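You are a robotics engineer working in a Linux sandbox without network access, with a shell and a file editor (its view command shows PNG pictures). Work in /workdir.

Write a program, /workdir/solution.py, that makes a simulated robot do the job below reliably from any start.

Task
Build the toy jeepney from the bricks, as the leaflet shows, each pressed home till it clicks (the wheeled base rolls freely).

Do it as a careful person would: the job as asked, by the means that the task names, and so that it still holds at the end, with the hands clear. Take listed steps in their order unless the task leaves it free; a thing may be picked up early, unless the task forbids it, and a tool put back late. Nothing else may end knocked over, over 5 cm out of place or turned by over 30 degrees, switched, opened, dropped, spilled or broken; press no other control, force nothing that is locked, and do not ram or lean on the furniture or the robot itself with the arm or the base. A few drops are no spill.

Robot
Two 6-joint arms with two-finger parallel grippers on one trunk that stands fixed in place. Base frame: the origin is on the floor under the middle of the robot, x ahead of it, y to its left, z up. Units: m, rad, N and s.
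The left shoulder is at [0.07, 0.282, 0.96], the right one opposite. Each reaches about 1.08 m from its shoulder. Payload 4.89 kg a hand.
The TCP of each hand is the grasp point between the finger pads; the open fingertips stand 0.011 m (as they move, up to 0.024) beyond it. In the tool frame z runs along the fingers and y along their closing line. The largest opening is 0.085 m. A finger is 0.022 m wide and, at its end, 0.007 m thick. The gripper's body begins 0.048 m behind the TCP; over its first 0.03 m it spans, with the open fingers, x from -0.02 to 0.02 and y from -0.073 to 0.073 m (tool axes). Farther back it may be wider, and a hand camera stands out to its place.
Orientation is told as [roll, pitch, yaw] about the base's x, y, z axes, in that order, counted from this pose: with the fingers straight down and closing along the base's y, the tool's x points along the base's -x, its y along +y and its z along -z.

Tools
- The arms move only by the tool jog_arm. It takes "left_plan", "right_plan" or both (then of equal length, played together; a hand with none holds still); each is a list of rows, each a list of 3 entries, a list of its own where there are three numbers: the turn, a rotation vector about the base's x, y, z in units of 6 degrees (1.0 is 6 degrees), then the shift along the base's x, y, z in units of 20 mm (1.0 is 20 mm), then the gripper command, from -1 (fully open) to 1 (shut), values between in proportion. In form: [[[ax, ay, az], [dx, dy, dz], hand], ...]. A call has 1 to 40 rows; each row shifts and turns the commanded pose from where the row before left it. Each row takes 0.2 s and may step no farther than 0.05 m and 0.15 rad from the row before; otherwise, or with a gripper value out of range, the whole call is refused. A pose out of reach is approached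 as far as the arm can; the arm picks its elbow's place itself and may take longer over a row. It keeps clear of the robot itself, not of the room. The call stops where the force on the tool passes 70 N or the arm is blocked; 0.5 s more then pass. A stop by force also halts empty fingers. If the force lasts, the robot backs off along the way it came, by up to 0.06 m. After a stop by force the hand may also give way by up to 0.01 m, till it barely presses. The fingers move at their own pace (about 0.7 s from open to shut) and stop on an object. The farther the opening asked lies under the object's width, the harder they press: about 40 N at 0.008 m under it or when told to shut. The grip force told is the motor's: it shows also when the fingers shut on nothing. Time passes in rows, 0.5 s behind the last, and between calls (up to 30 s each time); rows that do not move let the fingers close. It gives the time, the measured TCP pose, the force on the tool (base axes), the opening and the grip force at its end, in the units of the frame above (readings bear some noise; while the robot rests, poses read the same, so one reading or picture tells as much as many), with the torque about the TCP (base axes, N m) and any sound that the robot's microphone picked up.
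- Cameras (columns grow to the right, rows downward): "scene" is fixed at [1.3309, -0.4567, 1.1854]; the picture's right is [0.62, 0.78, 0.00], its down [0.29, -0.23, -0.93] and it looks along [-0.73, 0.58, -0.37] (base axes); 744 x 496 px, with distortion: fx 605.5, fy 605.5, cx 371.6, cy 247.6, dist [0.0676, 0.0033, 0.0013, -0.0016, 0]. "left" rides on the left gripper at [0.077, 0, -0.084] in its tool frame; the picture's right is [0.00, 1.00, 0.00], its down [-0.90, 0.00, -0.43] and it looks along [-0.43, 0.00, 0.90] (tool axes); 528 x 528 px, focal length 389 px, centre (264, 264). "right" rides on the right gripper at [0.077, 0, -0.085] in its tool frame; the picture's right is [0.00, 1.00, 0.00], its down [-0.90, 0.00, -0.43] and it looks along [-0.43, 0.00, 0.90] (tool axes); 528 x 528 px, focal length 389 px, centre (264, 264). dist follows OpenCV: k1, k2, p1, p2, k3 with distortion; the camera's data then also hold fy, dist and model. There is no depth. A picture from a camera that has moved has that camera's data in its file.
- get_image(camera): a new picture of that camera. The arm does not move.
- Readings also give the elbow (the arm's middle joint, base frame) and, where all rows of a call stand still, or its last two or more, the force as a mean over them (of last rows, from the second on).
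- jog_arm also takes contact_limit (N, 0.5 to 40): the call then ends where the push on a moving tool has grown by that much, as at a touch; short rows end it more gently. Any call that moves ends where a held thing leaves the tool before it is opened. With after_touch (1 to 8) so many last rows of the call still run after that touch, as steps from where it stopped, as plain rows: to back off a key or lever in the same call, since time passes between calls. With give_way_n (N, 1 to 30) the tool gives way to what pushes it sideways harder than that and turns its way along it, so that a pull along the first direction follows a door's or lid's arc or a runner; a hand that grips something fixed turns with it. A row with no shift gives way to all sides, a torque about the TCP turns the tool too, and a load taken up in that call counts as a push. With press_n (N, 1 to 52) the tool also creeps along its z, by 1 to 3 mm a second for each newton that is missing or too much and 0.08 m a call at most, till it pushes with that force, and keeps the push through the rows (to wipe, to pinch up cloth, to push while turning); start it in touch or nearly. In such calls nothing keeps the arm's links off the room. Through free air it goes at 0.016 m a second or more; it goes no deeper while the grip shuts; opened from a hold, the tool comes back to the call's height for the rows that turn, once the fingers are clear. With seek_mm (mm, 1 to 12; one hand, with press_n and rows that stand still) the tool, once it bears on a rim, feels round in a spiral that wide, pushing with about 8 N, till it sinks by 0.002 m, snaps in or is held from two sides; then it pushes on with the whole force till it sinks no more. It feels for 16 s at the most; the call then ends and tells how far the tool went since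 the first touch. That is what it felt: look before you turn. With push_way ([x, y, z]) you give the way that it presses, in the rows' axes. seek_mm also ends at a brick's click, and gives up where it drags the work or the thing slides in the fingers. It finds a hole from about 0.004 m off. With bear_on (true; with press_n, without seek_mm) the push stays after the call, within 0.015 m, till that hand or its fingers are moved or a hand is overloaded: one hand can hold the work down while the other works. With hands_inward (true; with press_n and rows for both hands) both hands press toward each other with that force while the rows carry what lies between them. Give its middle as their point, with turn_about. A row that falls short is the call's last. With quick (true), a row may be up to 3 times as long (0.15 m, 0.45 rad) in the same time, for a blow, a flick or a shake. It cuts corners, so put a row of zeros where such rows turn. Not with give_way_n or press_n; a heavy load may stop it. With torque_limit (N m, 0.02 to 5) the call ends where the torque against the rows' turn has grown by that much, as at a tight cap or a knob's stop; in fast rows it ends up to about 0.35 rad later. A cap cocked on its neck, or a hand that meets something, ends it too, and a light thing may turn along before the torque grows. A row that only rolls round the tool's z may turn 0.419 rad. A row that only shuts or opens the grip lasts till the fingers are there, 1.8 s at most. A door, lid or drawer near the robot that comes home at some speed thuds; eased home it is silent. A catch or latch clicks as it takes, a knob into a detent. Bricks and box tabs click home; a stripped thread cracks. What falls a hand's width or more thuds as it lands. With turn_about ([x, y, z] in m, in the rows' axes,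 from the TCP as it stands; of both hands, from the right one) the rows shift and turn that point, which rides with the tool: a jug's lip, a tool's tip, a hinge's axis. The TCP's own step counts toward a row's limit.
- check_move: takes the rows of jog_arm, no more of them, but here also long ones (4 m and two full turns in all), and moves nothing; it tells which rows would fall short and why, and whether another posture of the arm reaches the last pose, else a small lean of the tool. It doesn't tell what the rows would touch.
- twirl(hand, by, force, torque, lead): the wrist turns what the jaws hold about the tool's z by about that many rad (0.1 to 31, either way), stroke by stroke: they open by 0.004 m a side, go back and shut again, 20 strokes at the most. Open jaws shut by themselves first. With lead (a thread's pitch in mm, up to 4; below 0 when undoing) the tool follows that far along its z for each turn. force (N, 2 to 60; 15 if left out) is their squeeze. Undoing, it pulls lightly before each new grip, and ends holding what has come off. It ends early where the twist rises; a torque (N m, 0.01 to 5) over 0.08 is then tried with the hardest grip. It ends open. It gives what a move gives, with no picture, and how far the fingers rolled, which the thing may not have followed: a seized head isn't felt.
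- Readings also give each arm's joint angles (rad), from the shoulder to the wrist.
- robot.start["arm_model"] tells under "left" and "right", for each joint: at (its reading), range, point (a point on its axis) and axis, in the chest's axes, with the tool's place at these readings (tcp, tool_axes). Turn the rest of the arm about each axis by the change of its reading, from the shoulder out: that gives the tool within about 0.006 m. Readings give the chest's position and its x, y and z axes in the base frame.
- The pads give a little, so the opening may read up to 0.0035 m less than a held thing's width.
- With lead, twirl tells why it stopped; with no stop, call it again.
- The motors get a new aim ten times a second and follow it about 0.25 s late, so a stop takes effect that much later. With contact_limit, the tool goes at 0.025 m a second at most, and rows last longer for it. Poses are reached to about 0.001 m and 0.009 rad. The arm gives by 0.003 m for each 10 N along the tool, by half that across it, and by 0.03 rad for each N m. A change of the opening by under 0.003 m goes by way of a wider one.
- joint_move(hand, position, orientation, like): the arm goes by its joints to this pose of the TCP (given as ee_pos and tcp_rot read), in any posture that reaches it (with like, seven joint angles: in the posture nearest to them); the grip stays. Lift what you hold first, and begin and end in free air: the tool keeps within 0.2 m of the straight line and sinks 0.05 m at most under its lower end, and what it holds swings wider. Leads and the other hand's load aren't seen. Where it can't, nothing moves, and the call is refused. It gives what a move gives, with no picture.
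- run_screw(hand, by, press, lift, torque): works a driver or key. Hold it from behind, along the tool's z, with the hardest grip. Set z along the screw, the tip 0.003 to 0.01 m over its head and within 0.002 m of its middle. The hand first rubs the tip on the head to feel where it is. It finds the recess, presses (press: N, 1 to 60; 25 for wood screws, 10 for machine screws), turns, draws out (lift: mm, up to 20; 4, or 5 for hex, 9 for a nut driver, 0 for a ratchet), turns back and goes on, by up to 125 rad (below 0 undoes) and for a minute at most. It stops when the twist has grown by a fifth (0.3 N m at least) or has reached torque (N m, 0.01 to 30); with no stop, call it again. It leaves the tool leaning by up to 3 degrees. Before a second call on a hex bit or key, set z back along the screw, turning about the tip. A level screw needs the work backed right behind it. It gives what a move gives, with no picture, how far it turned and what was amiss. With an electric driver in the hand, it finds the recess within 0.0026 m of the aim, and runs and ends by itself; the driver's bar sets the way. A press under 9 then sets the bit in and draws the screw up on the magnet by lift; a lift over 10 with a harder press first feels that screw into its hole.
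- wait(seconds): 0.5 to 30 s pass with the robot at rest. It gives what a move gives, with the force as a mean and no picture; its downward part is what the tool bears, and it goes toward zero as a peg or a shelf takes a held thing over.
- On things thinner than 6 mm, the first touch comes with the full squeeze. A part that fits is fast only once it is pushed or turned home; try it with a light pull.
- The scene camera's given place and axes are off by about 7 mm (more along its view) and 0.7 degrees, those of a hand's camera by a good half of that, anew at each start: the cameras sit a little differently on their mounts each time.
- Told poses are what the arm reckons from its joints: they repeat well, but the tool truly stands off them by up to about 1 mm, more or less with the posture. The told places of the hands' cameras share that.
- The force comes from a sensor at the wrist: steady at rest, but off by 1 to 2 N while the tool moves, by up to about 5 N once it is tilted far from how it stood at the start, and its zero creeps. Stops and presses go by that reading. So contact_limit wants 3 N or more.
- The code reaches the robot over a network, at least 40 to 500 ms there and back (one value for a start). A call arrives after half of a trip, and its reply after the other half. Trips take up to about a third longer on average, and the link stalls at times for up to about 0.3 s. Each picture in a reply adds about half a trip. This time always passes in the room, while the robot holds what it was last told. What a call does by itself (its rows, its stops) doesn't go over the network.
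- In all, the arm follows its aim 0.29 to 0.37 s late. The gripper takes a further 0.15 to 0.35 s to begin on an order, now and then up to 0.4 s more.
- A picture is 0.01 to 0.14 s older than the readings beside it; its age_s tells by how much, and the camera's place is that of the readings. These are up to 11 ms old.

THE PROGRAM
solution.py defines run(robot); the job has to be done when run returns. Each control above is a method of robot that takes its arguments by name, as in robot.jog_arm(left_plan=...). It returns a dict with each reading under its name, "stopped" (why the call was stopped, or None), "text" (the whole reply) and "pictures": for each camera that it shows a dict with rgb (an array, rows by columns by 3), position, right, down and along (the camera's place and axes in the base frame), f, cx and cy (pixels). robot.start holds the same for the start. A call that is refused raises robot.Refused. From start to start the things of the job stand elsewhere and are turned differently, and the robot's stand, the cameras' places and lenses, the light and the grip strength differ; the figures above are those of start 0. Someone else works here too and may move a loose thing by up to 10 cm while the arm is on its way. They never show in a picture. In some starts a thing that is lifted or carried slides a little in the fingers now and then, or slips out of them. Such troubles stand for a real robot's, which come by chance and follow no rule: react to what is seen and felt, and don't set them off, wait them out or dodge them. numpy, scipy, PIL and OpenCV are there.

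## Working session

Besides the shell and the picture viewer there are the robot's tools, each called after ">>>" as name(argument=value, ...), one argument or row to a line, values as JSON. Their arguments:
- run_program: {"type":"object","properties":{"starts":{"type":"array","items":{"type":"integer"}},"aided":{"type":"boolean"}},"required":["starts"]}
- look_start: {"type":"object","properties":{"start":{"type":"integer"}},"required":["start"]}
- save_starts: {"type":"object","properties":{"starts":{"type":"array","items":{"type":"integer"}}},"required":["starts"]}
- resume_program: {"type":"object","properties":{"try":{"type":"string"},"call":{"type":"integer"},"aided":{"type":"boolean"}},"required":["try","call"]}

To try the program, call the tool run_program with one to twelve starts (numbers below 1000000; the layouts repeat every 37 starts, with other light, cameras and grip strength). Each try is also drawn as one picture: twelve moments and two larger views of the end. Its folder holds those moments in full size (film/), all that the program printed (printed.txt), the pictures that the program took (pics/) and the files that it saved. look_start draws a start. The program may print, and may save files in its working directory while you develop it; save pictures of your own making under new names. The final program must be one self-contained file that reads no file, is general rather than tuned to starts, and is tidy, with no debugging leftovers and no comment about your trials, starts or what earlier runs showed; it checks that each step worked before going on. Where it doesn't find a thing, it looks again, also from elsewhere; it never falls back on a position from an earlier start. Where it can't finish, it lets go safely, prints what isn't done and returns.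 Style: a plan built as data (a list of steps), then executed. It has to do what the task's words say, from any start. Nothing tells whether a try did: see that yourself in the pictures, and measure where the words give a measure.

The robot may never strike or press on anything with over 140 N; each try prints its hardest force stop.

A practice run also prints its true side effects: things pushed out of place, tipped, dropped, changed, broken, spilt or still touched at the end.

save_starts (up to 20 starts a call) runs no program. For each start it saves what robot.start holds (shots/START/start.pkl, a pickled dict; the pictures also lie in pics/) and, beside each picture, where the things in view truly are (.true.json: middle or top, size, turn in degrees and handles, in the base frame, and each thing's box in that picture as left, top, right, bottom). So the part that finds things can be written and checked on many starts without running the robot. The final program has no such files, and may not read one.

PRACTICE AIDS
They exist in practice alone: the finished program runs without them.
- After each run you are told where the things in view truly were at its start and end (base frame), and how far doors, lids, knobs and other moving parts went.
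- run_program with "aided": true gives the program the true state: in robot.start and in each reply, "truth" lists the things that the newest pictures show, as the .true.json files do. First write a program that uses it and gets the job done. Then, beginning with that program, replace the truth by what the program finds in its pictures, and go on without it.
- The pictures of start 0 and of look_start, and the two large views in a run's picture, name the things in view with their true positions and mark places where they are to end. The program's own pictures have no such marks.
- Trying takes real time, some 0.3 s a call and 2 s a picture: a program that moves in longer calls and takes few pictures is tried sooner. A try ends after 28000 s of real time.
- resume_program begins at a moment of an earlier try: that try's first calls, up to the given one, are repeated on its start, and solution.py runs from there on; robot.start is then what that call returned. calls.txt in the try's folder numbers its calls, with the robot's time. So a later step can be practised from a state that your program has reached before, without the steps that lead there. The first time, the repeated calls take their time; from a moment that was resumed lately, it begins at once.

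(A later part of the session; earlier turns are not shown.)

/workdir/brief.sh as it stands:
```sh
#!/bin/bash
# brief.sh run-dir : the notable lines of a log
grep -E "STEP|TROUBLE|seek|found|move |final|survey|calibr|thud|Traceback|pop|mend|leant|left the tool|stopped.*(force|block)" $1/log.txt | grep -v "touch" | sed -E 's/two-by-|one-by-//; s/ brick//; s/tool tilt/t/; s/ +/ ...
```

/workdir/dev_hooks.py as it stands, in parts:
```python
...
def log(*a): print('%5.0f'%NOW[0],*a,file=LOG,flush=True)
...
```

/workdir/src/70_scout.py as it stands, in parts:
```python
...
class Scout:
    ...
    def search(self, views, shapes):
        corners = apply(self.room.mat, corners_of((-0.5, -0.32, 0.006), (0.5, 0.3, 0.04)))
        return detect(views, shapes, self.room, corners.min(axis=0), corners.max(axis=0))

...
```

>>> run_program(
  starts=[45,47,52,58,60,62,67,68],
  aided=true,
)

```text
start 45: the program ran to its end; ended at 1057 s after 514 calls; force stops 0; side effects: none; picture: runs/031_start45/film.png
truly, at the start (base frame, m): dark grey wheeled base middle [0.567, 0.134, 0.747], turned 180.0 degrees; red two-by-four brick middle [0.75, 0.12, 0.741], turned 163.0 degrees; red two-by-four brick middle [0.861, -0.002, 0.741], turned -157.0 degrees; blue two-by-four brick middle [0.745, 0.036, 0.741], turned -21.0 degrees; green two-by-two brick middle [0.495, -0.05, 0.741], turned -65.0 degrees; yellow round brick middle [1.035, -0.036, 0.732], turned -4.0 degrees; yellow round brick middle [0.923, 0.083, 0.741], turned 24.0 degrees; green two-by-two sloped brick middle [0.307, -0.055, 0.732], turned 116.0 degrees; white one-by-four window frame middle [0.666, -0.073, 0.75], turned 57.0 degrees; white one-by-four window frame middle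 [0.746, -0.086, 0.75], turned 164.0 degrees; white one-by-four window frame middle [0.597, 0.041, 0.75], turned 141.0 degrees; yellow two-by-six building plate middle [0.328, 0.037, 0.731], turned 6.0 degrees; yellow two-by-six building plate middle [0.43, 0.115, 0.734], turned 15.0 degrees; orange two-by-two brick middle [0.529, 0.032, 0.741], turned -94.0 degrees; red one-by-two brick middle [0.45, -0.062, 0.741], turned 103.0 degrees; jeepney leaflet middle [0.684, 0.329, 0.853], turned 0.0 degrees
truly, at the end (base frame, m): dark grey wheeled base middle [0.594, 0.134, 0.747], turned -179.0 degrees; red two-by-four brick middle [0.562, 0.118, 0.773], turned 1.0 degrees; red two-by-four brick middle [0.562, 0.15, 0.773], turned -179.0 degrees; blue two-by-four brick middle [0.61, 0.135, 0.773], turned 91.0 degrees; green two-by-two brick middle [0.642, 0.135, 0.773], turned 91.0 degrees; yellow round brick middle [0.65, 0.159, 0.773], turned -42.0 degrees; yellow round brick middle [0.65, 0.111, 0.773], turned 135.0 degrees; green two-by-two sloped brick middle [0.642, 0.135, 0.792], turned 1.0 degrees; white one-by-four window frame middle [0.562, 0.158, 0.801], turned 1.0 degrees; white one-by-four window frame middle [0.618, 0.135, 0.802], turned -89.0 degrees; white one-by-four window frame middle [0.562, 0.11, 0.801], turned 1.0 degrees; yellow two-by-six building plate middle [0.578, 0.15, 0.824], turned 1.0 degrees; yellow two-by-six building plate middle [0.578, 0.118, 0.824], turned 1.0 degrees; orange two-by-two brick middle [0.562, 0.134, 0.837], turned 1.0 degrees; red one-by-two brick middle [0.618, 0.135, 0.837], turned 91.0 degrees; jeepney leaflet middle [0.684, 0.329, 0.853], turned 0.0 degrees
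truly, parts that move: toy wheel turns from 0 (shut) to 360 (open) degrees: 0 at the start, -93.7 to 0 on the way, -93.6 at the end
The jeepney is built.
done 14 cpu 104

start 47: the program ran to its end; ended at 1221 s after 687 calls; force stops 0; side effects: none; picture: runs/031_start47/film.png
truly, at the start (base frame, m): dark grey wheeled base middle [0.845, 0.122, 0.747], turned 111.0 degrees; red two-by-four brick middle [0.604, 0.01, 0.741], turned 64.0 degrees; red two-by-four brick middle [0.714, 0.093, 0.741], turned 147.0 degrees; blue two-by-four brick middle [0.998, -0.034, 0.737], turned -49.0 degrees; green two-by-two brick middle [0.37, 0.136, 0.741], turned -86.0 degrees; yellow round brick middle [0.819, 0.001, 0.741], turned -88.0 degrees; yellow round brick middle [0.754, 0.019, 0.741], turned -104.0 degrees; green two-by-two sloped brick middle [0.538, -0.035, 0.741], turned 25.0 degrees; white one-by-four window frame middle [0.963, -0.103, 0.75], turned -15.0 degrees; white one-by-four window frame middle [0.313, -0.001, 0.741], turned -179.0 degrees; white one-by-four window frame middle [0.374, -0.039, 0.75], turned -4.0 degrees; yellow two-by-six building plate middle [0.708, -0.068, 0.734], turned 102.0 degrees; yellow two-by-six building plate middle [0.547, 0.132, 0.734], turned -81.0 degrees; orange two-by-two brick middle [0.461, 0.14, 0.741], turned 120.0 degrees; red one-by-two brick middle [0.618, -0.071, 0.741], turned 44.0 degrees; jeepney leaflet middle [0.649, 0.323, 0.853], turned 1.0 degrees
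truly, at the end (base frame, m): dark grey wheeled base middle [0.684, 0.055, 0.747], turned 111.0 degrees; red two-by-four brick middle [0.681, 0.019, 0.773], turned 111.0 degrees; red two-by-four brick middle [0.71, 0.031, 0.773], turned 111.0 degrees; blue two-by-four brick middle [0.678, 0.07, 0.773], turned -159.0 degrees; yellow round brick middle [0.686, 0.116, 0.773], turned 118.0 degrees; white one-by-four window frame middle [0.718, 0.034, 0.802], turned 111.0 degrees; white one-by-four window frame middle [0.675, 0.077, 0.801], turned 21.0 degrees; white one-by-four window frame middle [0.673, 0.016, 0.802], turned 111.0 degrees; yellow two-by-six building plate middle [0.704, 0.046, 0.824], turned 111.0 degrees; yellow two-by-six building plate middle [0.675, 0.034, 0.824], turned 111.0 degrees; orange two-by-two brick middle [0.695, 0.025, 0.837], turned 111.0 degrees; red one-by-two brick middle [0.675, 0.077, 0.837], turned 21.0 degrees; jeepney leaflet middle [0.649, 0.323, 0.853], turned 1.0 degrees
truly, parts that move: toy wheel turns from 0 (shut) to 360 (open) degrees: 0 at the start, -74.9 to 2.2 on the way, -67.9 at the end
The jeepney is built.
done 14 cpu 155

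start 52: the program ran to its end; ended at 895 s after 512 calls; force stops 0; side effects: none; picture: runs/031_start52/film.png
truly, at the start (base frame, m): dark grey wheeled base middle [0.615, 0.006, 0.747], turned 7.0 degrees; red two-by-four brick middle [0.807, -0.223, 0.741], turned -159.0 degrees; red two-by-four brick middle [0.922, -0.253, 0.741], turned -152.0 degrees; blue two-by-four brick middle [0.682, -0.217, 0.741], turned -120.0 degrees; green two-by-two brick middle [0.811, -0.115, 0.741], turned 43.0 degrees; yellow round brick middle [0.902, -0.397, 0.732], turned 131.0 degrees; yellow round brick middle [0.829, -0.053, 0.741], turned 146.0 degrees; green two-by-two sloped brick middle [0.694, -0.127, 0.741], turned -26.0 degrees; white one-by-four window frame middle [0.888, -0.17, 0.75], turned 89.0 degrees; white one-by-four window frame middle [0.478, -0.023, 0.75], turned -44.0 degrees; white one-by-four window frame middle [0.607, -0.171, 0.75], turned 75.0 degrees; yellow two-by-six building plate middle [0.516, 0.102, 0.734], turned -95.0 degrees; yellow two-by-six building plate middle [0.373, 0.05, 0.731], turned 153.0 degrees; orange two-by-two brick middle [0.793, -0.021, 0.741], turned -39.0 degrees; red one-by-two brick middle [0.567, -0.099, 0.741], turned -66.0 degrees; jeepney leaflet middle [0.884, 0.144, 0.853], turned -45.0 degrees
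truly, at the end (base frame, m): dark grey wheeled base middle [0.638, 0.007, 0.747], turned 6.0 degrees; red two-by-four brick middle [0.608, -0.013, 0.773], turned -174.0 degrees; red two-by-four brick middle [0.605, 0.019, 0.773], turned -174.0 degrees; blue two-by-four brick middle [0.654, 0.008, 0.773], turned 96.0 degrees; green two-by-two brick middle [0.686, 0.011, 0.773], turned 6.0 degrees; yellow round brick middle [0.691, 0.036, 0.773], turned 59.0 degrees; yellow round brick middle [0.696, -0.012, 0.773], turned -99.0 degrees; green two-by-two sloped brick middle [0.686, 0.011, 0.792], turned 6.0 degrees; white one-by-four window frame middle [0.662, 0.009, 0.802], turned 96.0 degrees; white one-by-four window frame middle [0.609, -0.02, 0.802], turned -174.0 degrees; white one-by-four window frame middle [0.604, 0.027, 0.801], turned 6.0 degrees; yellow two-by-six building plate middle [0.624, -0.011, 0.824], turned -174.0 degrees; yellow two-by-six building plate middle [0.621, 0.021, 0.824], turned 6.0 degrees; orange two-by-two brick middle [0.606, 0.003, 0.837], turned 6.0 degrees; red one-by-two brick middle [0.662, 0.009, 0.837], turned -84.0 degrees
truly, parts that move: toy wheel turns from 0 (shut) to 360 (open) degrees: -0 at the start, -0 to 94 on the way, 92 at the end
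The jeepney is built.
done 14 cpu 118

start 58: the program ran to its end; ended at 996 s after 539 calls; force stops 0; side effects: none; picture: runs/031_start58/film.png
truly, at the start (base frame, m): dark grey wheeled base middle [0.637, 0.047, 0.747], turned 135.0 degrees; red two-by-four brick middle [0.617, -0.223, 0.741], turned -103.0 degrees; red two-by-four brick middle [0.812, -0.138, 0.741], turned -131.0 degrees; blue two-by-four brick middle [0.707, -0.183, 0.741], turned 172.0 degrees; green two-by-two brick middle [0.293, 0.056, 0.732], turned 138.0 degrees; yellow round brick middle [0.784, -0.332, 0.741], turned -48.0 degrees; yellow round brick middle [0.816, -0.31, 0.741], turned -24.0 degrees; green two-by-two sloped brick middle [0.508, -0.088, 0.741], turned 9.0 degrees; white one-by-four window frame middle [0.655, -0.101, 0.75], turned -178.0 degrees; white one-by-four window frame middle [0.361, 0.134, 0.741], turned 92.0 degrees; white one-by-four window frame middle [0.57, -0.154, 0.75], turned -136.0 degrees; yellow two-by-six building plate middle [0.506, 0.208, 0.734], turned 125.0 degrees; yellow two-by-six building plate middle [0.516, 0.02, 0.734], turned 92.0 degrees; orange two-by-two brick middle [0.742, -0.067, 0.741], turned 142.0 degrees; red one-by-two brick middle [0.372, -0.058, 0.732], turned 154.0 degrees; toy wheel middle [0.631, 0.11, 0.743], turned to 0.0 degrees (shut 0.0, open 360.0)
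truly, at the end (base frame, m): dark grey wheeled base middle [0.654, 0.033, 0.747], turned 135.0 degrees; red two-by-four brick middle [0.665, -0.001, 0.773], turned -45.0 degrees; red two-by-four brick middle [0.688, 0.022, 0.773], turned -45.0 degrees; blue two-by-four brick middle [0.642, 0.044, 0.773], turned -135.0 degrees; green two-by-two brick middle [0.62, 0.067, 0.773], turned 135.0 degrees; yellow round brick middle [0.597, 0.056, 0.773], turned -14.0 degrees; yellow round brick middle [0.631, 0.09, 0.773], turned 33.0 degrees; green two-by-two sloped brick middle [0.62, 0.067, 0.792], turned 135.0 degrees; white one-by-four window frame middle [0.693, 0.027, 0.802], turned -45.0 degrees; white one-by-four window frame middle [0.637, 0.05, 0.802], turned -135.0 degrees; white one-by-four window frame middle [0.659, -0.007, 0.801], turned -45.0 degrees; yellow two-by-six building plate middle [0.654, 0.01, 0.824], turned 135.0 degrees; yellow two-by-six building plate middle [0.676, 0.033, 0.824], turned 135.0 degrees; orange two-by-two brick middle [0.676, 0.01, 0.837], turned 135.0 degrees; red one-by-two brick middle [0.637, 0.05, 0.837], turned -135.0 degrees
truly, parts that move: toy wheel turns from 0 (shut) to 360 (open) degrees: 0 at the start, -89.3 to 2.1 on the way, -77.6 at the end
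The jeepney is built.
done 14 cpu 117

start 60: the program ran to its end; ended at 1229 s after 546 calls; force stops 0; side effects: none; picture: runs/031_start60/film.png
truly, at the start (base frame, m): dark grey wheeled base middle [0.738, 0.083, 0.747], turned 125.0 degrees; red two-by-four brick middle [0.844, -0.245, 0.741], turned -103.0 degrees; red two-by-four brick middle [0.851, -0.096, 0.741], turned -128.0 degrees; blue two-by-four brick middle [0.576, -0.027, 0.741], turned 37.0 degrees; green two-by-two brick middle [0.797, -0.007, 0.741], turned -48.0 degrees; yellow round brick middle [0.639, -0.005, 0.741], turned -81.0 degrees; yellow round brick middle [0.932, -0.282, 0.732], turned -17.0 degrees; green two-by-two sloped brick middle [0.501, -0.001, 0.741], turned 162.0 degrees; white one-by-four window frame middle [0.725, -0.081, 0.75], turned -77.0 degrees; white one-by-four window frame middle [0.44, 0.112, 0.75], turned -125.0 degrees; white one-by-four window frame middle [0.615, -0.102, 0.75], turned -59.0 degrees; yellow two-by-six building plate middle [0.48, 0.245, 0.725], turned -157.0 degrees; yellow two-by-six building plate middle [0.535, 0.125, 0.734], turned -41.0 degrees; orange two-by-two brick middle [0.636, 0.242, 0.741], turned -28.0 degrees; red one-by-two brick middle [0.607, 0.156, 0.741], turned 56.0 degrees; toy wheel middle [0.677, 0.101, 0.743], turned to 0.0 degrees (shut 0.0, open 360.0)
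truly, at the end (base frame, m): dark grey wheeled base middle [0.75, 0.068, 0.747], turned 125.0 degrees; red two-by-four brick middle [0.756, 0.033, 0.773], turned -55.0 degrees; red two-by-four brick middle [0.782, 0.051, 0.773], turned -55.0 degrees; blue two-by-four brick middle [0.741, 0.081, 0.773], turned 35.0 degrees; green two-by-two brick middle [0.723, 0.108, 0.773], turned -55.0 degrees; yellow round brick middle [0.738, 0.128, 0.773], turned 163.0 degrees; yellow round brick middle [0.699, 0.101, 0.773], turned 30.0 degrees; green two-by-two sloped brick middle [0.723, 0.108, 0.792], turned 125.0 degrees; white one-by-four window frame middle [0.788, 0.056, 0.802], turned -55.0 degrees; white one-by-four window frame middle [0.737, 0.088, 0.801], turned 35.0 degrees; white one-by-four window frame middle [0.749, 0.028, 0.802], turned -55.0 degrees; yellow two-by-six building plate middle [0.746, 0.046, 0.824], turned 125.0 degrees; yellow two-by-six building plate middle [0.773, 0.064, 0.824], turned -55.0 degrees; orange two-by-two brick middle [0.769, 0.042, 0.837], turned 125.0 degrees; red one-by-two brick middle [0.737, 0.088, 0.837], turned -145.0 degrees
truly, parts that move: toy wheel turns from 0 (shut) to 360 (open) degrees: 0 at the start, -79.3 to 0 on the way, -75.5 at the end
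The jeepney is built.
done 14 cpu 288

start 62: the program ran to its end; ended at 1155 s after 548 calls; force stops 0; side effects: none; picture: runs/031_start62/film.png
truly, at the start (base frame, m): dark grey wheeled base middle [0.567, 0.134, 0.747], turned 180.0 degrees; red two-by-four brick middle [0.785, 0.068, 0.741], turned -107.0 degrees; red two-by-four brick middle [0.878, 0.07, 0.741], turned -116.0 degrees; blue two-by-four brick middle [0.524, -0.044, 0.741], turned 90.0 degrees; green two-by-two brick middle [0.621, 0.042, 0.741], turned -15.0 degrees; yellow round brick middle [0.736, -0.132, 0.732], turned 102.0 degrees; yellow round brick middle [0.774, -0.119, 0.732], turned 67.0 degrees; green two-by-two sloped brick middle [0.308, 0.119, 0.732], turned -125.0 degrees; white one-by-four window frame middle [0.808, -0.014, 0.75], turned -106.0 degrees; white one-by-four window frame middle [0.671, -0.088, 0.75], turned -147.0 degrees; white one-by-four window frame middle [0.308, 0.065, 0.741], turned 170.0 degrees; yellow two-by-six building plate middle [0.449, 0.121, 0.734], turned -129.0 degrees; yellow two-by-six building plate middle [0.688, 0.016, 0.734], turned -117.0 degrees; orange two-by-two brick middle [0.575, -0.036, 0.741], turned -87.0 degrees; red one-by-two brick middle [0.596, -0.109, 0.741], turned 171.0 degrees; jeepney leaflet middle [0.696, 0.348, 0.853], turned -1.0 degrees
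truly, at the end (base frame, m): dark grey wheeled base middle [0.587, 0.134, 0.747], turned 180.0 degrees; red two-by-four brick middle [0.555, 0.118, 0.773], turned 180.0 degrees; red two-by-four brick middle [0.556, 0.15, 0.773], turned 180.0 degrees; blue two-by-four brick middle [0.603, 0.134, 0.773], turned -90.0 degrees; green two-by-two brick middle [0.635, 0.134, 0.773], turned 180.0 degrees; yellow round brick middle [0.643, 0.11, 0.773], turned 132.0 degrees; yellow round brick middle [0.644, 0.158, 0.773], turned -11.0 degrees; green two-by-two sloped brick middle [0.635, 0.134, 0.792], turned 0.0 degrees; white one-by-four window frame middle [0.611, 0.134, 0.802], turned -90.0 degrees; white one-by-four window frame middle [0.555, 0.158, 0.802], turned 180.0 degrees; white one-by-four window frame middle [0.555, 0.11, 0.802], turned 0.0 degrees; yellow two-by-six building plate middle [0.571, 0.118, 0.824], turned 180.0 degrees; yellow two-by-six building plate middle [0.571, 0.15, 0.824], turned 180.0 degrees; orange two-by-two brick middle [0.555, 0.134, 0.837], turned -90.0 degrees; red one-by-two brick middle [0.611, 0.134, 0.837], turned -91.0 degrees; jeepney leaflet middle [0.696, 0.348, 0.853], turned -1.0 degrees
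truly, parts that move: toy wheel turns from 0 (shut) to 360 (open) degrees: 0 at the start, -87.6 to 0 on the way, -84 at the end
The jeepney is built.
done 14 cpu 119

start 67: the program ran to its end; ended at 1071 s after 568 calls; force stops 0; side effects: none; picture: runs/031_start67/film.png
truly, at the start (base frame, m): dark grey wheeled base middle [0.86, 0.035, 0.747], turned 131.0 degrees; red two-by-four brick middle [0.692, -0.028, 0.741], turned -146.0 degrees; red two-by-four brick middle [0.887, -0.098, 0.741], turned -168.0 degrees; blue two-by-four brick middle [0.808, 0.148, 0.741], turned 119.0 degrees; green two-by-two brick middle [0.725, 0.248, 0.741], turned -33.0 degrees; yellow round brick middle [0.986, -0.329, 0.732], turned -138.0 degrees; yellow round brick middle [0.853, -0.185, 0.741], turned -78.0 degrees; green two-by-two sloped brick middle [0.661, -0.09, 0.741], turned -48.0 degrees; white one-by-four window frame middle [0.747, -0.191, 0.75], turned -177.0 degrees; white one-by-four window frame middle [0.671, 0.084, 0.75], turned -175.0 degrees; white one-by-four window frame middle [0.551, 0.138, 0.75], turned 163.0 degrees; yellow two-by-six building plate middle [0.552, 0.256, 0.725], turned -176.0 degrees; yellow two-by-six building plate middle [0.503, 0.064, 0.734], turned -71.0 degrees; orange two-by-two brick middle [0.736, 0.18, 0.741], turned -143.0 degrees; red one-by-two brick middle [0.747, 0.033, 0.741], turned -129.0 degrees; beige project board middle [0.788, -0.011, 0.724], turned -45.0 degrees
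truly, at the end (base frame, m): dark grey wheeled base middle [0.779, -0.074, 0.747], turned 64.0 degrees; red two-by-four brick middle [0.751, -0.095, 0.773], turned -116.0 degrees; red two-by-four brick middle [0.779, -0.109, 0.773], turned -116.0 degrees; blue two-by-four brick middle [0.786, -0.059, 0.773], turned -26.0 degrees; green two-by-two brick middle [0.8, -0.031, 0.773], turned -116.0 degrees; yellow round brick middle [0.782, -0.013, 0.773], turned 176.0 degrees; yellow round brick middle [0.825, -0.034, 0.773], turned 76.0 degrees; green two-by-two sloped brick middle [0.8, -0.031, 0.792], turned 64.0 degrees; white one-by-four window frame middle [0.787, -0.113, 0.801], turned -116.0 degrees; white one-by-four window frame middle [0.743, -0.092, 0.802], turned 64.0 degrees; white one-by-four window frame middle [0.789, -0.052, 0.801], turned 154.0 degrees; yellow two-by-six building plate middle [0.758, -0.081, 0.824], turned 64.0 degrees; yellow two-by-six building plate middle [0.786, -0.095, 0.824], turned -116.0 degrees; orange two-by-two brick middle [0.765, -0.102, 0.837], turned 154.0 degrees; red one-by-two brick middle [0.79, -0.052, 0.837], turned -26.0 degrees
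truly, parts that move: toy wheel turns from 0 (shut) to 360 (open) degrees: -0 at the start, -1.9 to 52.8 on the way, 49.7 at the end
The jeepney is built.
done 14 cpu 136

start 68: the program ran to its end; ended at 1048 s after 536 calls; force stops 0; side effects: none; picture: runs/031_start68/film.png
truly, at the start (base frame, m): dark grey wheeled base middle [0.582, 0.123, 0.747], turned 68.0 degrees; red two-by-four brick middle [0.612, -0.103, 0.741], turned 162.0 degrees; red two-by-four brick middle [0.951, 0.01, 0.741], turned 146.0 degrees; blue two-by-four brick middle [0.854, -0.017, 0.741], turned 167.0 degrees; green two-by-two brick middle [0.7, 0.118, 0.741], turned 85.0 degrees; yellow round brick middle [0.736, -0.096, 0.741], turned 142.0 degrees; yellow round brick middle [0.712, 0.04, 0.741], turned -97.0 degrees; green two-by-two sloped brick middle [0.306, -0.032, 0.732], turned 32.0 degrees; white one-by-four window frame middle [0.585, -0.018, 0.75], turned 161.0 degrees; white one-by-four window frame middle [0.313, 0.053, 0.741], turned 158.0 degrees; white one-by-four window frame middle [0.506, -0.017, 0.75], turned -97.0 degrees; yellow two-by-six building plate middle [0.364, 0.146, 0.734], turned 114.0 degrees; yellow two-by-six building plate middle [0.514, -0.102, 0.734], turned 171.0 degrees; orange two-by-two brick middle [0.441, 0.162, 0.741], turned 180.0 degrees; red one-by-two brick middle [0.422, 0.024, 0.741], turned -51.0 degrees; jeepney leaflet middle [0.695, 0.335, 0.853], turned 1.0 degrees
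truly, at the end (base frame, m): dark grey wheeled base middle [0.585, 0.127, 0.747], turned 67.0 degrees; red two-by-four brick middle [0.588, 0.091, 0.773], turned -113.0 degrees; red two-by-four brick middle [0.558, 0.103, 0.773], turned -113.0 degrees; blue two-by-four brick middle [0.592, 0.141, 0.773], turned -23.0 degrees; green two-by-two brick middle [0.604, 0.171, 0.773], turned -23.0 degrees; yellow round brick middle [0.585, 0.188, 0.773], turned 134.0 degrees; yellow round brick middle [0.629, 0.169, 0.773], turned 31.0 degrees; green two-by-two sloped brick middle [0.604, 0.171, 0.792], turned 67.0 degrees; white one-by-four window frame middle [0.595, 0.088, 0.801], turned -113.0 degrees; white one-by-four window frame middle [0.595, 0.149, 0.801], turned -23.0 degrees; white one-by-four window frame middle [0.551, 0.106, 0.802], turned -113.0 degrees; yellow two-by-six building plate middle [0.565, 0.118, 0.824], turned 67.0 degrees; yellow two-by-six building plate middle [0.594, 0.105, 0.824], turned -113.0 degrees; orange two-by-two brick middle [0.573, 0.097, 0.837], turned 67.0 degrees; red one-by-two brick middle [0.595, 0.149, 0.837], turned -23.0 degrees
truly, parts that move: toy wheel turns from 0 (shut) to 360 (open) degrees: 0 at the start, -3.3 to 25.4 on the way, 23.2 at the end
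The jeepney is built.
done 14 cpu 95
```

```bash
cd /workdir; for r in runs/031*; do echo "== $r"; ./brief.sh $r 170 | grep -vE "^[0-9]+ S[0-9]+:( \[.\])?$"; echo "clicks $(grep -o click $r/log.txt | wc -l) pops $(grep -o 'pop' $r/log.txt | wc -l)"; done
```

```text
== runs/031_start45

     74 calibrated left [0.83, 0.82, 0.81, 0.86] [567.4 134.2 729.2 0. -0.1 -0.2]
     104 calibrated right [0.83, 0.82, 0.81, 0.86] [567.1 134.1 728.6 -0. -0. 0.1]
     104 found []
     104 survey 15 bodies; min score 1.35 [array([-1.8, -2. , -4.7, -0.5, 0.1, 0.1]), array([ 2.1, -2.8, -3.4, -0. , -0.2, -0.2])]
     381 move yellow round left [767.9 129.4 729. 0. -0. 31.9] t 15 [l]
     465 move yellow round right [747.8 89.5 729. -0. 0. 45.8] t 38 [l]
     1047 final [0.7, 0.85, 0.78, 0.8, 0.59, 0.85, 0.79, 0.77, 0.87, 0.81, 0.82, 0.8, 0.83, 0.74, 0.83]
clicks 14 pops 0
== runs/031_start47

     61 calibrated left [0.81, 0.83, 0.82, 0.86] [844.7 121.3 729.5 0. -0.1 111.2]
     82 calibrated right [0.77, 0.8, 0.66, 0.7] [844.9 121.7 729.4 -0.1 -0. 111.4]
     82 found []
     82 survey 15 bodies; min score 1.35 [array([ 0.1, 4.4, 0.2, 0.1, 0.5, -0.4]), array([-7.9, -0.1, -1.4, -0. , -0.3, -0.1])]
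     129 move white window frame right [ 681.4 38.8 771.4 -22.8 -178.6 -0. ] t 25 [l]
     270 move blue four right [720.8 119.1 729. -0. -0. 131.3] t 32 [l]
     838 > stopped in row 14 (left hand): the held thing left the tool; the commanded pose is now the measured one w 0.0
     838 TROUBLE the yellow six plate slipped
     847 seek yellow six plate [0.8 0.1 0.9]
     866 found [('yellow six plate', 0.75, [0.764, 0.241, 0.783]), ('yellow two-by-six plate', 1.66, [0.799, 0.078, 0.736])]
     918 move jeepney left [681.3 58.8 728.8 -0. 0. 111.3] t 0
     967 move yellow six plate right [560.4 20.9 776.7 53.2 78.1 -53.2] t 50
     1012 move yellow six plate right [521.6 17.6 729. -0. -0. -23.6] t 56 [l]
     1213 final [0.71, 0.79, 0.79, 0.75, 0.71, 0.8, 0.79, 0.81, 0.88, 0.85, 0.87, 0.83, 0.82, 0.8, 0.84]
clicks 14 pops 0
== runs/031_start52

     74 calibrated left [0.77, 0.8, 0.8, 0.81] [615.1 5.6 729.1 -0. -0. 6.8]
     97 calibrated right [0.82, 0.82, 0.79, 0.83] [615.9 5.7 729.7 0. -0.1 6.5]
     97 found []
     97 survey 15 bodies; min score 1.35 [array([ 1.3, 4.1, 1.4, 0.4, -0.1, -0.1]), array([ 1. , -1. , 3.4, -0.2, -0.3, 0.1])]
     888 final [0.63, 0.69, 0.59, 0.65, 0.61, 0.75, 0.68, 0.71, 0.75, 0.72, 0.78, 0.76, 0.75, 0.73, 0.73]
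clicks 14 pops 0
== runs/031_start58

     76 calibrated left [0.83, 0.8, 0.8, 0.87] [637.4 47.2 729.5 -0. -0. 135. ]
     100 calibrated right [0.79, 0.8, 0.8, 0.81] [637.2 47. 729. -0. -0. 134.8]
     100 found []
     100 survey 15 bodies; min score 1.35 [array([-5.1, 0.3, -2.6, -0.3, -0.3, 0. ]), array([-3. , 2.6, 1.5, -0. , 0.2, 0.1])]
     254 TROUBLE the blue four is no longer where it was
     288 seek blue four [ 0.7 -0.2 0.7]
     299 found [('blue four', 1.79, [0.635, -0.237, 0.739])] [l]
     901 move red two left [429.7 -9.5 729. -0. -0. 153.9] t 0 [l]
     989 final [0.64, 0.76, 0.86, 0.73, 0.63, 0.78, 0.77, 0.75, 0.77, 0.87, 0.83, 0.81, 0.82, 0.76, 0.82]
clicks 14 pops 0
== runs/031_start60

     90 calibrated left [0.73, 0.74, 0.71, 0.73] [737.6 83. 728.8 0.1 -0.1 124.5]
     116 calibrated right [0.71, 0.72, 0.73, 0.77] [738.5 82.4 728.7 0. -0. 124.5]
     116 found []
     116 survey 15 bodies; min score 1.35 [array([ 3.6, 1.6, 4.7, -0.5, 0. , -0.3]), array([ 2.4, -1. , 1.1, 0. , 0.4, -0.1])]
     1217 final [0.61, 0.67, 0.7, 0.61, 0.47, 0.63, 0.68, 0.71, 0.68, 0.73, 0.7, 0.72, 0.69, 0.68, 0.7]
clicks 14 pops 0
== runs/031_start62

     74 calibrated left [0.83, 0.82, 0.81, 0.85] [566.8 134.5 729.3 0.1 -0.1 -0.2]
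     104 calibrated right [0.82, 0.84, 0.8, 0.87] [567.3 134. 729.1 0. -0. -0.1]
     104 found [('yellow round', 1.3, [0.773, -0.118, 0.736]), ('yellow six plate', 0.76, [0.81, 0.276, 0.736])]
     152 survey 15 bodies; min score 1.35 [array([ 0.6, -3.4, -8.6, 0.2, -0.1, 0.1]), array([ 0.9, 2.7, 0.8, -0.4, 0.1, 0.1])]
     171 move white window frame left [419.9 6.4 729. -0. 0. 169.7] t 0
     221 move red two left [459.8 -53.7 729. 0. 0. -9. ] t 0 [l]
     536 move yellow round right [739.8 -54.4 729. 0. 0. 9. ] t 0 [l]
     1144 final [0.67, 0.81, 0.75, 0.8, 0.59, 0.79, 0.77, 0.76, 0.89, 0.78, 0.83, 0.8, 0.81, 0.74, 0.82]
clicks 14 pops 0
== runs/031_start67

     81 calibrated left [0.77, 0.76, 0.75, 0.79] [859.4 34.9 728.5 0. -0. 131.4]
     105 calibrated right [0.82, 0.84, 0.81, 0.83] [860.1 35.2 729. -0. -0.1 131.4]
     105 found []
     105 survey 15 bodies; min score 1.35 [array([ 1.8, 5.2, -5.3, 0.1, 0.3, 0.1]), array([ 2.5, 3. , 1.9, -0.1, -0.1, 0. ])]
     153 move wheeled base left [770.9 -85.1 728.8 -0. 0. 64. ] t 15 [r]
     483 move yellow round right [ 827.8 -198. 729. -0. -0. -10.2] t 15 [r]
     1062 final [0.61, 0.71, 0.66, 0.73, 0.54, 0.75, 0.77, 0.71, 0.82, 0.81, 0.8, 0.77, 0.77, 0.72, 0.8]
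clicks 14 pops 0
== runs/031_start68

     72 calibrated left [0.83, 0.82, 0.83, 0.88] [582.3 122.9 729.1 -0. -0. 67.4]
     102 calibrated right [0.8, 0.8, 0.8, 0.79] [582.8 122.9 728.6 0. -0.1 67.5]
     102 found []
     102 survey 15 bodies; min score 1.35 [array([ 1.9, 4.1, 0.2, 0.1, -0.4, 0.2]), array([-4.5, -0.1, 5. , 0.2, -0. , 0. ])]
     194 move red four left [ 784. 134.5 729. 0. -0. -169.5] t 25 [l]
     697 move white window frame left [ 503.7 15.2 729. 0. -0. -179.7] t 0 [l]
     1039 final [0.74, 0.7, 0.76, 0.75, 0.77, 0.83, 0.85, 0.82, 0.9, 0.83, 0.88, 0.84, 0.82, 0.77, 0.84]
clicks 14 pops 0
```

View /workdir/runs/031_start47/film.png

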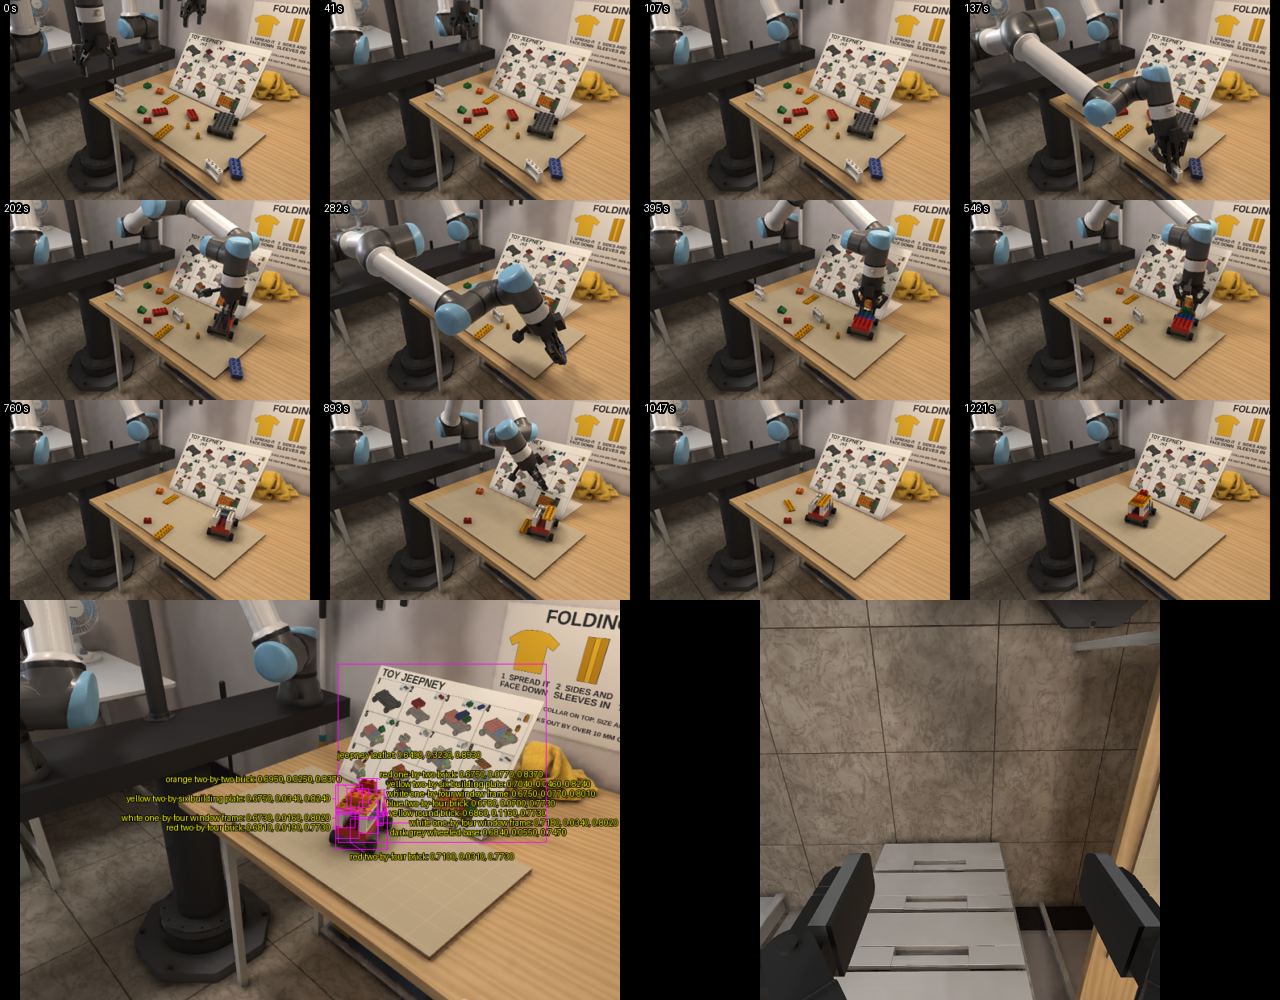

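```bash
cd /workdir && sed -n 1,32p runs/031_start47/log.txt | cut -c1-190; grep -n "inspect.*window" runs/031_start47/log.txt; echo; grep -E "STEP|inspect|move" runs/031_start60/log.txt | cut -c1-120 | head -40
```

```text
   61 calibrated left [0.81, 0.83, 0.82, 0.86] [844.7 121.3 729.5   0.   -0.1 111.2]
   82 calibrated right [0.77, 0.8, 0.66, 0.7] [844.9 121.7 729.4  -0.1  -0.  111.4]
   82   found []
   82 survey 15 bodies; min score 1.35 [array([ 0.1,  4.4,  0.2,  0.1,  0.5, -0.4]), array([-7.9, -0.1, -1.4, -0. , -0.3, -0.1])]
   82 STEP 0 red two-by-four brick
  115 inspect 21 red two-by-four brick [1.81, 1.81] err [-0.4 -0.6 -0.4] tilt 0
  115   offset [ 52.6 148.9 -32.2   0.   -0.   36. ] side 170.6 high -32.2
  129 inspect 23 white window frame [1.63, 1.43] err [ 0.3 -0.9 -2.8] tilt 0
  129 move white window frame right [ 681.4   38.8  771.4  -22.8 -178.6   -0. ] tool tilt 25
  131    track 24 frame 0.82 [ 1.   0.2 -0.   0.  -0.  -0.1] 
  135   down [-0.6  0.6  0.2 -0.2  0.  -0. ]
  137   width 15.3 of 15.5 31.9
  138    track 25 frame 0.69 [ 0.2 -0.6  0.2  0.1 -0.2 -0.6] err [-1.   0.4 -3.4] tilt 0
  142    track 26 frame 0.60 [ 0.1 -0.   0.1  0.1  0.  -0.1] err [-1.1  0.  -4.1] tilt 0
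  147     > stopped in row 14 (right hand): touch w 15.3
  147   set down [ 1.4 -0.2  2.9 -0.  -0.3 -0.1]
  162 inspect 28 red two-by-four brick [1.79, 1.79] err [-0.6 -0.7 -0.4] tilt 0
  162   offset [ 52.7 149.1 -32.1   0.   -0.   35.9] side 170.7 high -32.1
  170 inspect 30 wheeled base [1.77, 1.77] err [-0.6 -0.8  0.5] tilt 0
  170 move red two-by-four brick left direct tool tilt 0
  176    track 31 brick 0.91 [-0.1 -0.3  0.2  0.  -0.   0.1] 
  180   down [ 0.1  0.3  0.5  0.2 -0.2  0. ]
  182   width 63.6 of 63.5 31.7
  184    track 32 brick 0.88 [-0.1  0.3  0.2  0.  -0.1 -0. ] 
  186    track 33 brick 0.86 [-0.   0.1  0.1  0.  -0.1 -0.1] 
  186    track 33 base 0.79 [-0.  -0.2  0.   0.1 -0.  -0.1] 
  186   offset [ 0.2  0.2 20.4 -0.4 -0.3 -0. ] side 0.2 high 20.4
  189    track 34 brick 0.86 [ 0.   0.1  0.1 -0.  -0.1  0. ] 
  189    track 34 base 0.78 [ 0.   0.1  0.2  0.  -0.   0.1] 
  189   offset [ 0.7 -0.7  7.  -0.4 -0.3  0. ] side 0.7 high 7.0
  192   lined up [0.28, 0.0, 0.0] tol 0.32
  193     > stopped in row 6 (left hand): touch w 63.6
8:  129 inspect 23 white window frame [1.63, 1.43] err [ 0.3 -0.9 -2.8] tilt 0
245:  559 inspect 100 white window frame [1.58, 1.75] err [-0.9 -0.9  0.9] tilt 0
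294:  632 inspect 113 white window frame [1.48, 1.48] err [ 0.8 -0.   0.5] tilt 0
319:  686 inspect 121 white window frame [1.4, 1.4] err [ 0.6 -0.2  0.6] tilt 0
320:  693 inspect 122 white window frame [1.3, 1.3] err [ 0.6 -0.2  0.6] tilt 0

  116 STEP 0 red two-by-four brick
  148 inspect 21 red two-by-four brick [1.66, 1.66] err [-0.3 -0.7 -0.7] tilt 0
  148 move red two-by-four brick right direct tool tilt 0
  205 STEP 1 red two-by-four brick
  213 inspect 31 red two-by-four brick [1.69, 1.68] err [-0.  -0.8 -0.7] tilt 0
  213 move red two-by-four brick right direct tool tilt 0
  268 STEP 2 blue two-by-four brick
  275 inspect 41 blue two-by-four brick [1.73, 1.73] err [-0.2 -0.7 -0.7] tilt 0
  275 move blue two-by-four brick left direct tool tilt 0
  369 STEP 3 green two-by-two brick
  387 inspect 57 green two-by-two brick [1.7, 1.7] err [ 0.4 -0.9 -0.4] tilt 0
  387 move green two-by-two brick left direct tool tilt 0
  448 STEP 4 yellow round brick
  462 inspect 67 yellow round brick [1.48, 1.48] err [ 0.1 -0.9 -0.5] tilt 0
  462 move yellow round brick left direct tool tilt 0
  510 STEP 5 yellow round brick
  528 inspect 75 yellow round brick [1.44, 1.44] err [ 0.2 -1.5 -0.6] tilt 0
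  536 inspect 76 yellow round brick [1.42, 1.42] err [ 0.4 -0.9 -0.6] tilt 0
  536 move yellow round brick right direct tool tilt 0
  582 STEP 6 green sloped brick
  589 inspect 84 green sloped brick [1.58, 1.58] err [ 0.2 -1.  -0.5] tilt 0
  589 move green sloped brick left direct tool tilt 0
  640 STEP 7 white window frame
  657 inspect 92 white window frame [1.54, 1.54] err [-0.1 -1.4  0.5] tilt 0
  657 move white window frame left direct tool tilt 0
  714 STEP 8 white window frame
  732 inspect 100 white window frame [1.6, 1.6] err [-0.2 -0.3  0.4] tilt 0
  732 move white window frame right direct tool tilt 0
  772 STEP 9 white window frame
  786 inspect 108 white window frame [1.68, 1.68] err [-0.2  0.1  0.3] tilt 0
  786 move white window frame left direct tool tilt 0
  851 STEP 10 yellow two-by-six plate
  866 inspect 116 yellow two-by-six plate [1.66, 1.66] err [-0.8  0.4  0.4] tilt 0
  866 move yellow two-by-six plate left direct tool tilt 0
  951 STEP 11 yellow two-by-six plate
  965 inspect 126 yellow two-by-six plate [1.69, 1.69] err [-1.  -0.5  0.2] tilt 0
  965 move yellow two-by-six plate left direct tool tilt 0
 1037 STEP 12 orange two-by-two brick
 1052 inspect 136 orange two-by-two brick [1.65, 1.65] err [-0.7 -0.1 -0.5] tilt 0
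 1052 move orange two-by-two brick left direct tool tilt 0
```

```bash
cd /workdir && cat > t54.py <<'E'
import re,sys,glob,collections,numpy as np
for r in sorted(sum((glob.glob(a) for a in sys.argv[1:]),[])):
    S=collections.defaultdict(list)
    for l in open(r+'/log.txt'):
        m=re.search(r'track \d+ (\w+) (\d\.\d+)',l)
        if m: S['car' if m[1] in('base','jeepney') else m[1]].append(float(m[2]))
    I=[max(eval(m[1])) for m in (re.search(r'inspect \d+ .*? (\[.*?\])',l) for l in open(r+'/log.txt')) if m]
    print(r[5:].ljust(13),' '.join('%s %.2f/%.2f'%(k,min(S[k]),np.median(S[k])) for k in ('car','brick','frame','plate') if S[k]),'inspect',np.sort(I)[:3])
E
python3 t54.py 'runs/031*' 'runs/026*' 'runs/025*' 'runs/022*'
```

```text
022_start0    car 0.54/0.72 brick 0.56/0.74 frame 0.53/0.65 plate 0.69/0.75 inspect [1.42 1.42 1.48]
022_start17   car 0.72/0.78 brick 0.69/0.83 frame 0.63/0.71 plate 0.74/0.83 inspect [1.44 1.45 1.54]
022_start22   car 0.65/0.72 brick 0.61/0.74 frame 0.56/0.68 plate 0.70/0.76 inspect [1.53 1.53 1.53]
022_start27   car 0.76/0.80 brick 0.04/0.79 frame 0.41/0.73 plate 0.78/0.81 inspect [0.05 1.29 1.3 ]
022_start28   car 0.71/0.79 brick 0.73/0.81 frame 0.66/0.71 plate 0.73/0.77 inspect [1.49 1.58 1.59]
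022_start34   car 0.65/0.70 brick 0.60/0.70 frame 0.51/0.61 plate 0.69/0.73 inspect [0.17 1.47 1.48]
025_start1    car 0.54/0.69 brick 0.58/0.72 frame 0.46/0.74 plate 0.65/0.72 inspect [1.5  1.52 1.55]
025_start12   car 0.65/0.75 brick 0.64/0.75 frame 0.55/0.65 plate 0.66/0.71 inspect [1.5  1.53 1.55]
025_start13   car 0.73/0.78 brick 0.61/0.79 frame 0.61/0.70 plate 0.73/0.81 inspect [0.05 1.45 1.51]
025_start14   car 0.70/0.76 brick 0.65/0.76 frame 0.54/0.67 plate 0.73/0.77 inspect [1.57 1.59 1.6 ]
025_start3    car 0.84/0.85 brick 0.78/0.83 inspect [1.76 1.76 1.77]
025_start9    car 0.71/0.77 brick 0.66/0.80 frame 0.61/0.68 plate 0.73/0.80 inspect [1.22 1.27 1.51]
026_start16   car 0.76/0.82 brick 0.70/0.81 frame 0.68/0.74 inspect [0.43 0.6  0.76]
026_start18   car 0.60/0.74 brick 0.52/0.78 frame 0.53/0.64 plate 0.64/0.74 inspect [1.22 1.31 1.43]
026_start24   car 0.64/0.69 brick 0.55/0.70 frame 0.57/0.60 plate 0.68/0.71 inspect [1.41 1.42 1.43]
026_start26   car 0.74/0.80 brick 0.74/0.81 frame 0.63/0.75 plate 0.75/0.83 inspect [1.58 1.62 1.64]
026_start29   car 0.69/0.74 brick 0.63/0.76 frame 0.55/0.66 plate 0.68/0.77 inspect [1.32 1.44 1.47]
026_start3    car 0.71/0.77 brick 0.66/0.79 frame 0.58/0.71 plate 0.71/0.76 inspect [1.52 1.59 1.61]
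031_start45   car 0.75/0.80 brick 0.68/0.80 frame 0.66/0.74 plate 0.81/0.82 inspect [1.51 1.58 1.64]
031_start47   car 0.74/0.81 brick 0.70/0.82 frame 0.60/0.76 plate 0.64/0.80 inspect [0.79 1.3  1.4 ]
031_start52   car 0.70/0.80 brick 0.69/0.81 frame 0.63/0.74 plate 0.72/0.78 inspect [1.64 1.68 1.69]
031_start58   car 0.74/0.79 brick 0.03/0.79 frame 0.60/0.71 plate 0.79/0.81 inspect [0.03 1.63 1.63]
031_start60   car 0.61/0.70 brick 0.55/0.73 frame 0.55/0.62 plate 0.69/0.71 inspect [1.42 1.44 1.48]
031_start62   car 0.75/0.80 brick 0.66/0.80 frame 0.65/0.72 plate 0.79/0.81 inspect [0.72 1.48 1.55]
031_start67   car 0.66/0.76 brick 0.59/0.81 frame 0.62/0.75 plate 0.75/0.82 inspect [1.53 1.57 1.58]
031_start68   car 0.73/0.81 brick 0.62/0.82 frame 0.69/0.76 plate 0.77/0.82 inspect [1.58 1.6  1.63]
```

```bash
cd /workdir && grep -hE "track [0-9]+ frame 0\.(4|5[0-4])" runs/02[2-9]*/log.txt runs/03*/log.txt | cut -c1-130; grep -B6 -A8 -E "frame 0\.41" runs/022_start27/log.txt | cut -c1-140; grep -B3 -A3 -E "frame 0\.46" runs/025_start1/log.txt | cut -c1-140
```

```text
  518    track 94 frame 0.53 [ 0.2  0.1  0.  -0.   0.  -0.1] err [ 0.5 -0.1  0.6] tilt 0
  910    track 144 frame 0.41 [ 0.  -0.   0.3  0.2  0.1  0.2] err [-0.5  2.8 -0.2] tilt 90
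  910    track 144 frame 0.47 [ 3.9  4.3 -0.7  0.  -0.   2.9] err [-4.2  1.4  4.1] tilt 90
  914    track 145 frame 0.52 [-0.   0.1 -0.3  0.1 -0.1  0.3] err [-3.6  0.4  3.3] tilt 90
  678    track 118 frame 0.52 [-0.3 -0.2  0.1 -0.  -0.  -0.1] err [-0.2  0.1  0.6] tilt 0
  743    track 127 frame 0.54 [ 0.1 -0.3  0.   0.3  0.2  0.1] err [-0.8  0.6 -0. ] tilt 0
  789    track 134 frame 0.51 [ 0.4 -0.2  0.1  0.   0.  -0. ] err [0.2 0.  0.6] tilt 0
  594    track 88 frame 0.50 [-0.1 -0.2 -0.3 -0.1 -0.1  0.1] err [ 0.3 -0.2  0. ] tilt 0
  597    track 89 frame 0.46 [ 0.  -0.3 -0.2 -0.2 -0.   0.1] err [0.  0.5 0.3] tilt 0
  536    track 96 frame 0.54 [-0.  -0.1 -0.1  0.   0.  -0. ] err [-0.4 -0.2  0. ] tilt 1
  697    track 103 frame 0.53 [0.2 0.5 0.  0.4 0.  0.1] err [ 0.5 -0.1  0.6] tilt 0
  897 inspect 142 white window frame [1.66, 1.65] err [ 0.8 -0.3 -0.5] tilt 90
  897   offset [ 112.2 -220.7  -52.4   86.1  -30.3  -30.5] side 248.4 high -52.4
  897 move white window frame left [ 611.   194.4  736.8    6.3 -124.3 -124.3] tool tilt 0
  902    track 143 frame 0.89 [ 0.5  0.  -0.   0.  -0.  -0. ] 
  906   down [-0.5 -0.4  0.2 -0.  -0.3  0.2]
  908   width 42.3 of 42.4 39.4
  910    track 144 frame 0.41 [ 0.  -0.   0.3  0.2  0.1  0.2] err [-0.5  2.8 -0.2] tilt 90
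  910    track 144 frame 0.47 [ 3.9  4.3 -0.7  0.  -0.   2.9] err [-4.2  1.4  4.1] tilt 90
  914    track 145 frame 0.52 [-0.   0.1 -0.3  0.1 -0.1  0.3] err [-3.6  0.4  3.3] tilt 90
  919     > stopped in row 12 (left hand): touch w 42.3
  919   set down [-0.2 -0.1 -5.4  0.2 -0.4 -0.3]
  928 inspect 147 white window frame [1.13, 1.72] err [-0.2 -0.1 -0.3] tilt 90
  928   offset [ 113.4 -106.9  -43.4   86.2  -29.9  -30.1] side 134.3 high -43.4
  928 move white window frame left [609.  213.5 729.    0.    0.   73.9] tool tilt 44
  932    track 148 frame 0.94 [-0.2  0.1 -0.4 -0.  -0.1 -0. ] 
  590   down [-0.5  0.4  0.2  0.1  0.3  0.2]
  592   width 63.6 of 63.5 40.0
  594    track 88 frame 0.50 [-0.1 -0.2 -0.3 -0.1 -0.1  0.1] err [ 0.3 -0.2  0. ] tilt 0
  597    track 89 frame 0.46 [ 0.  -0.3 -0.2 -0.2 -0.   0.1] err [0.  0.5 0.3] tilt 0
  597    track 89 jeepney 0.67 [ 0.1  0.1 -0.1  0.1 -0.1  0.1] err [-0.2  0.1  0. ] tilt 0
  597   offset [ 0.6  0.2 39.6 -0.   0.  -0.3] side 0.6 high 39.6
  606    track 90 frame 0.57 [ 0.   0.2 -0.2  0.6 -0.1  0. ] err [-0.7 -0.1  0.5] tilt 0
```

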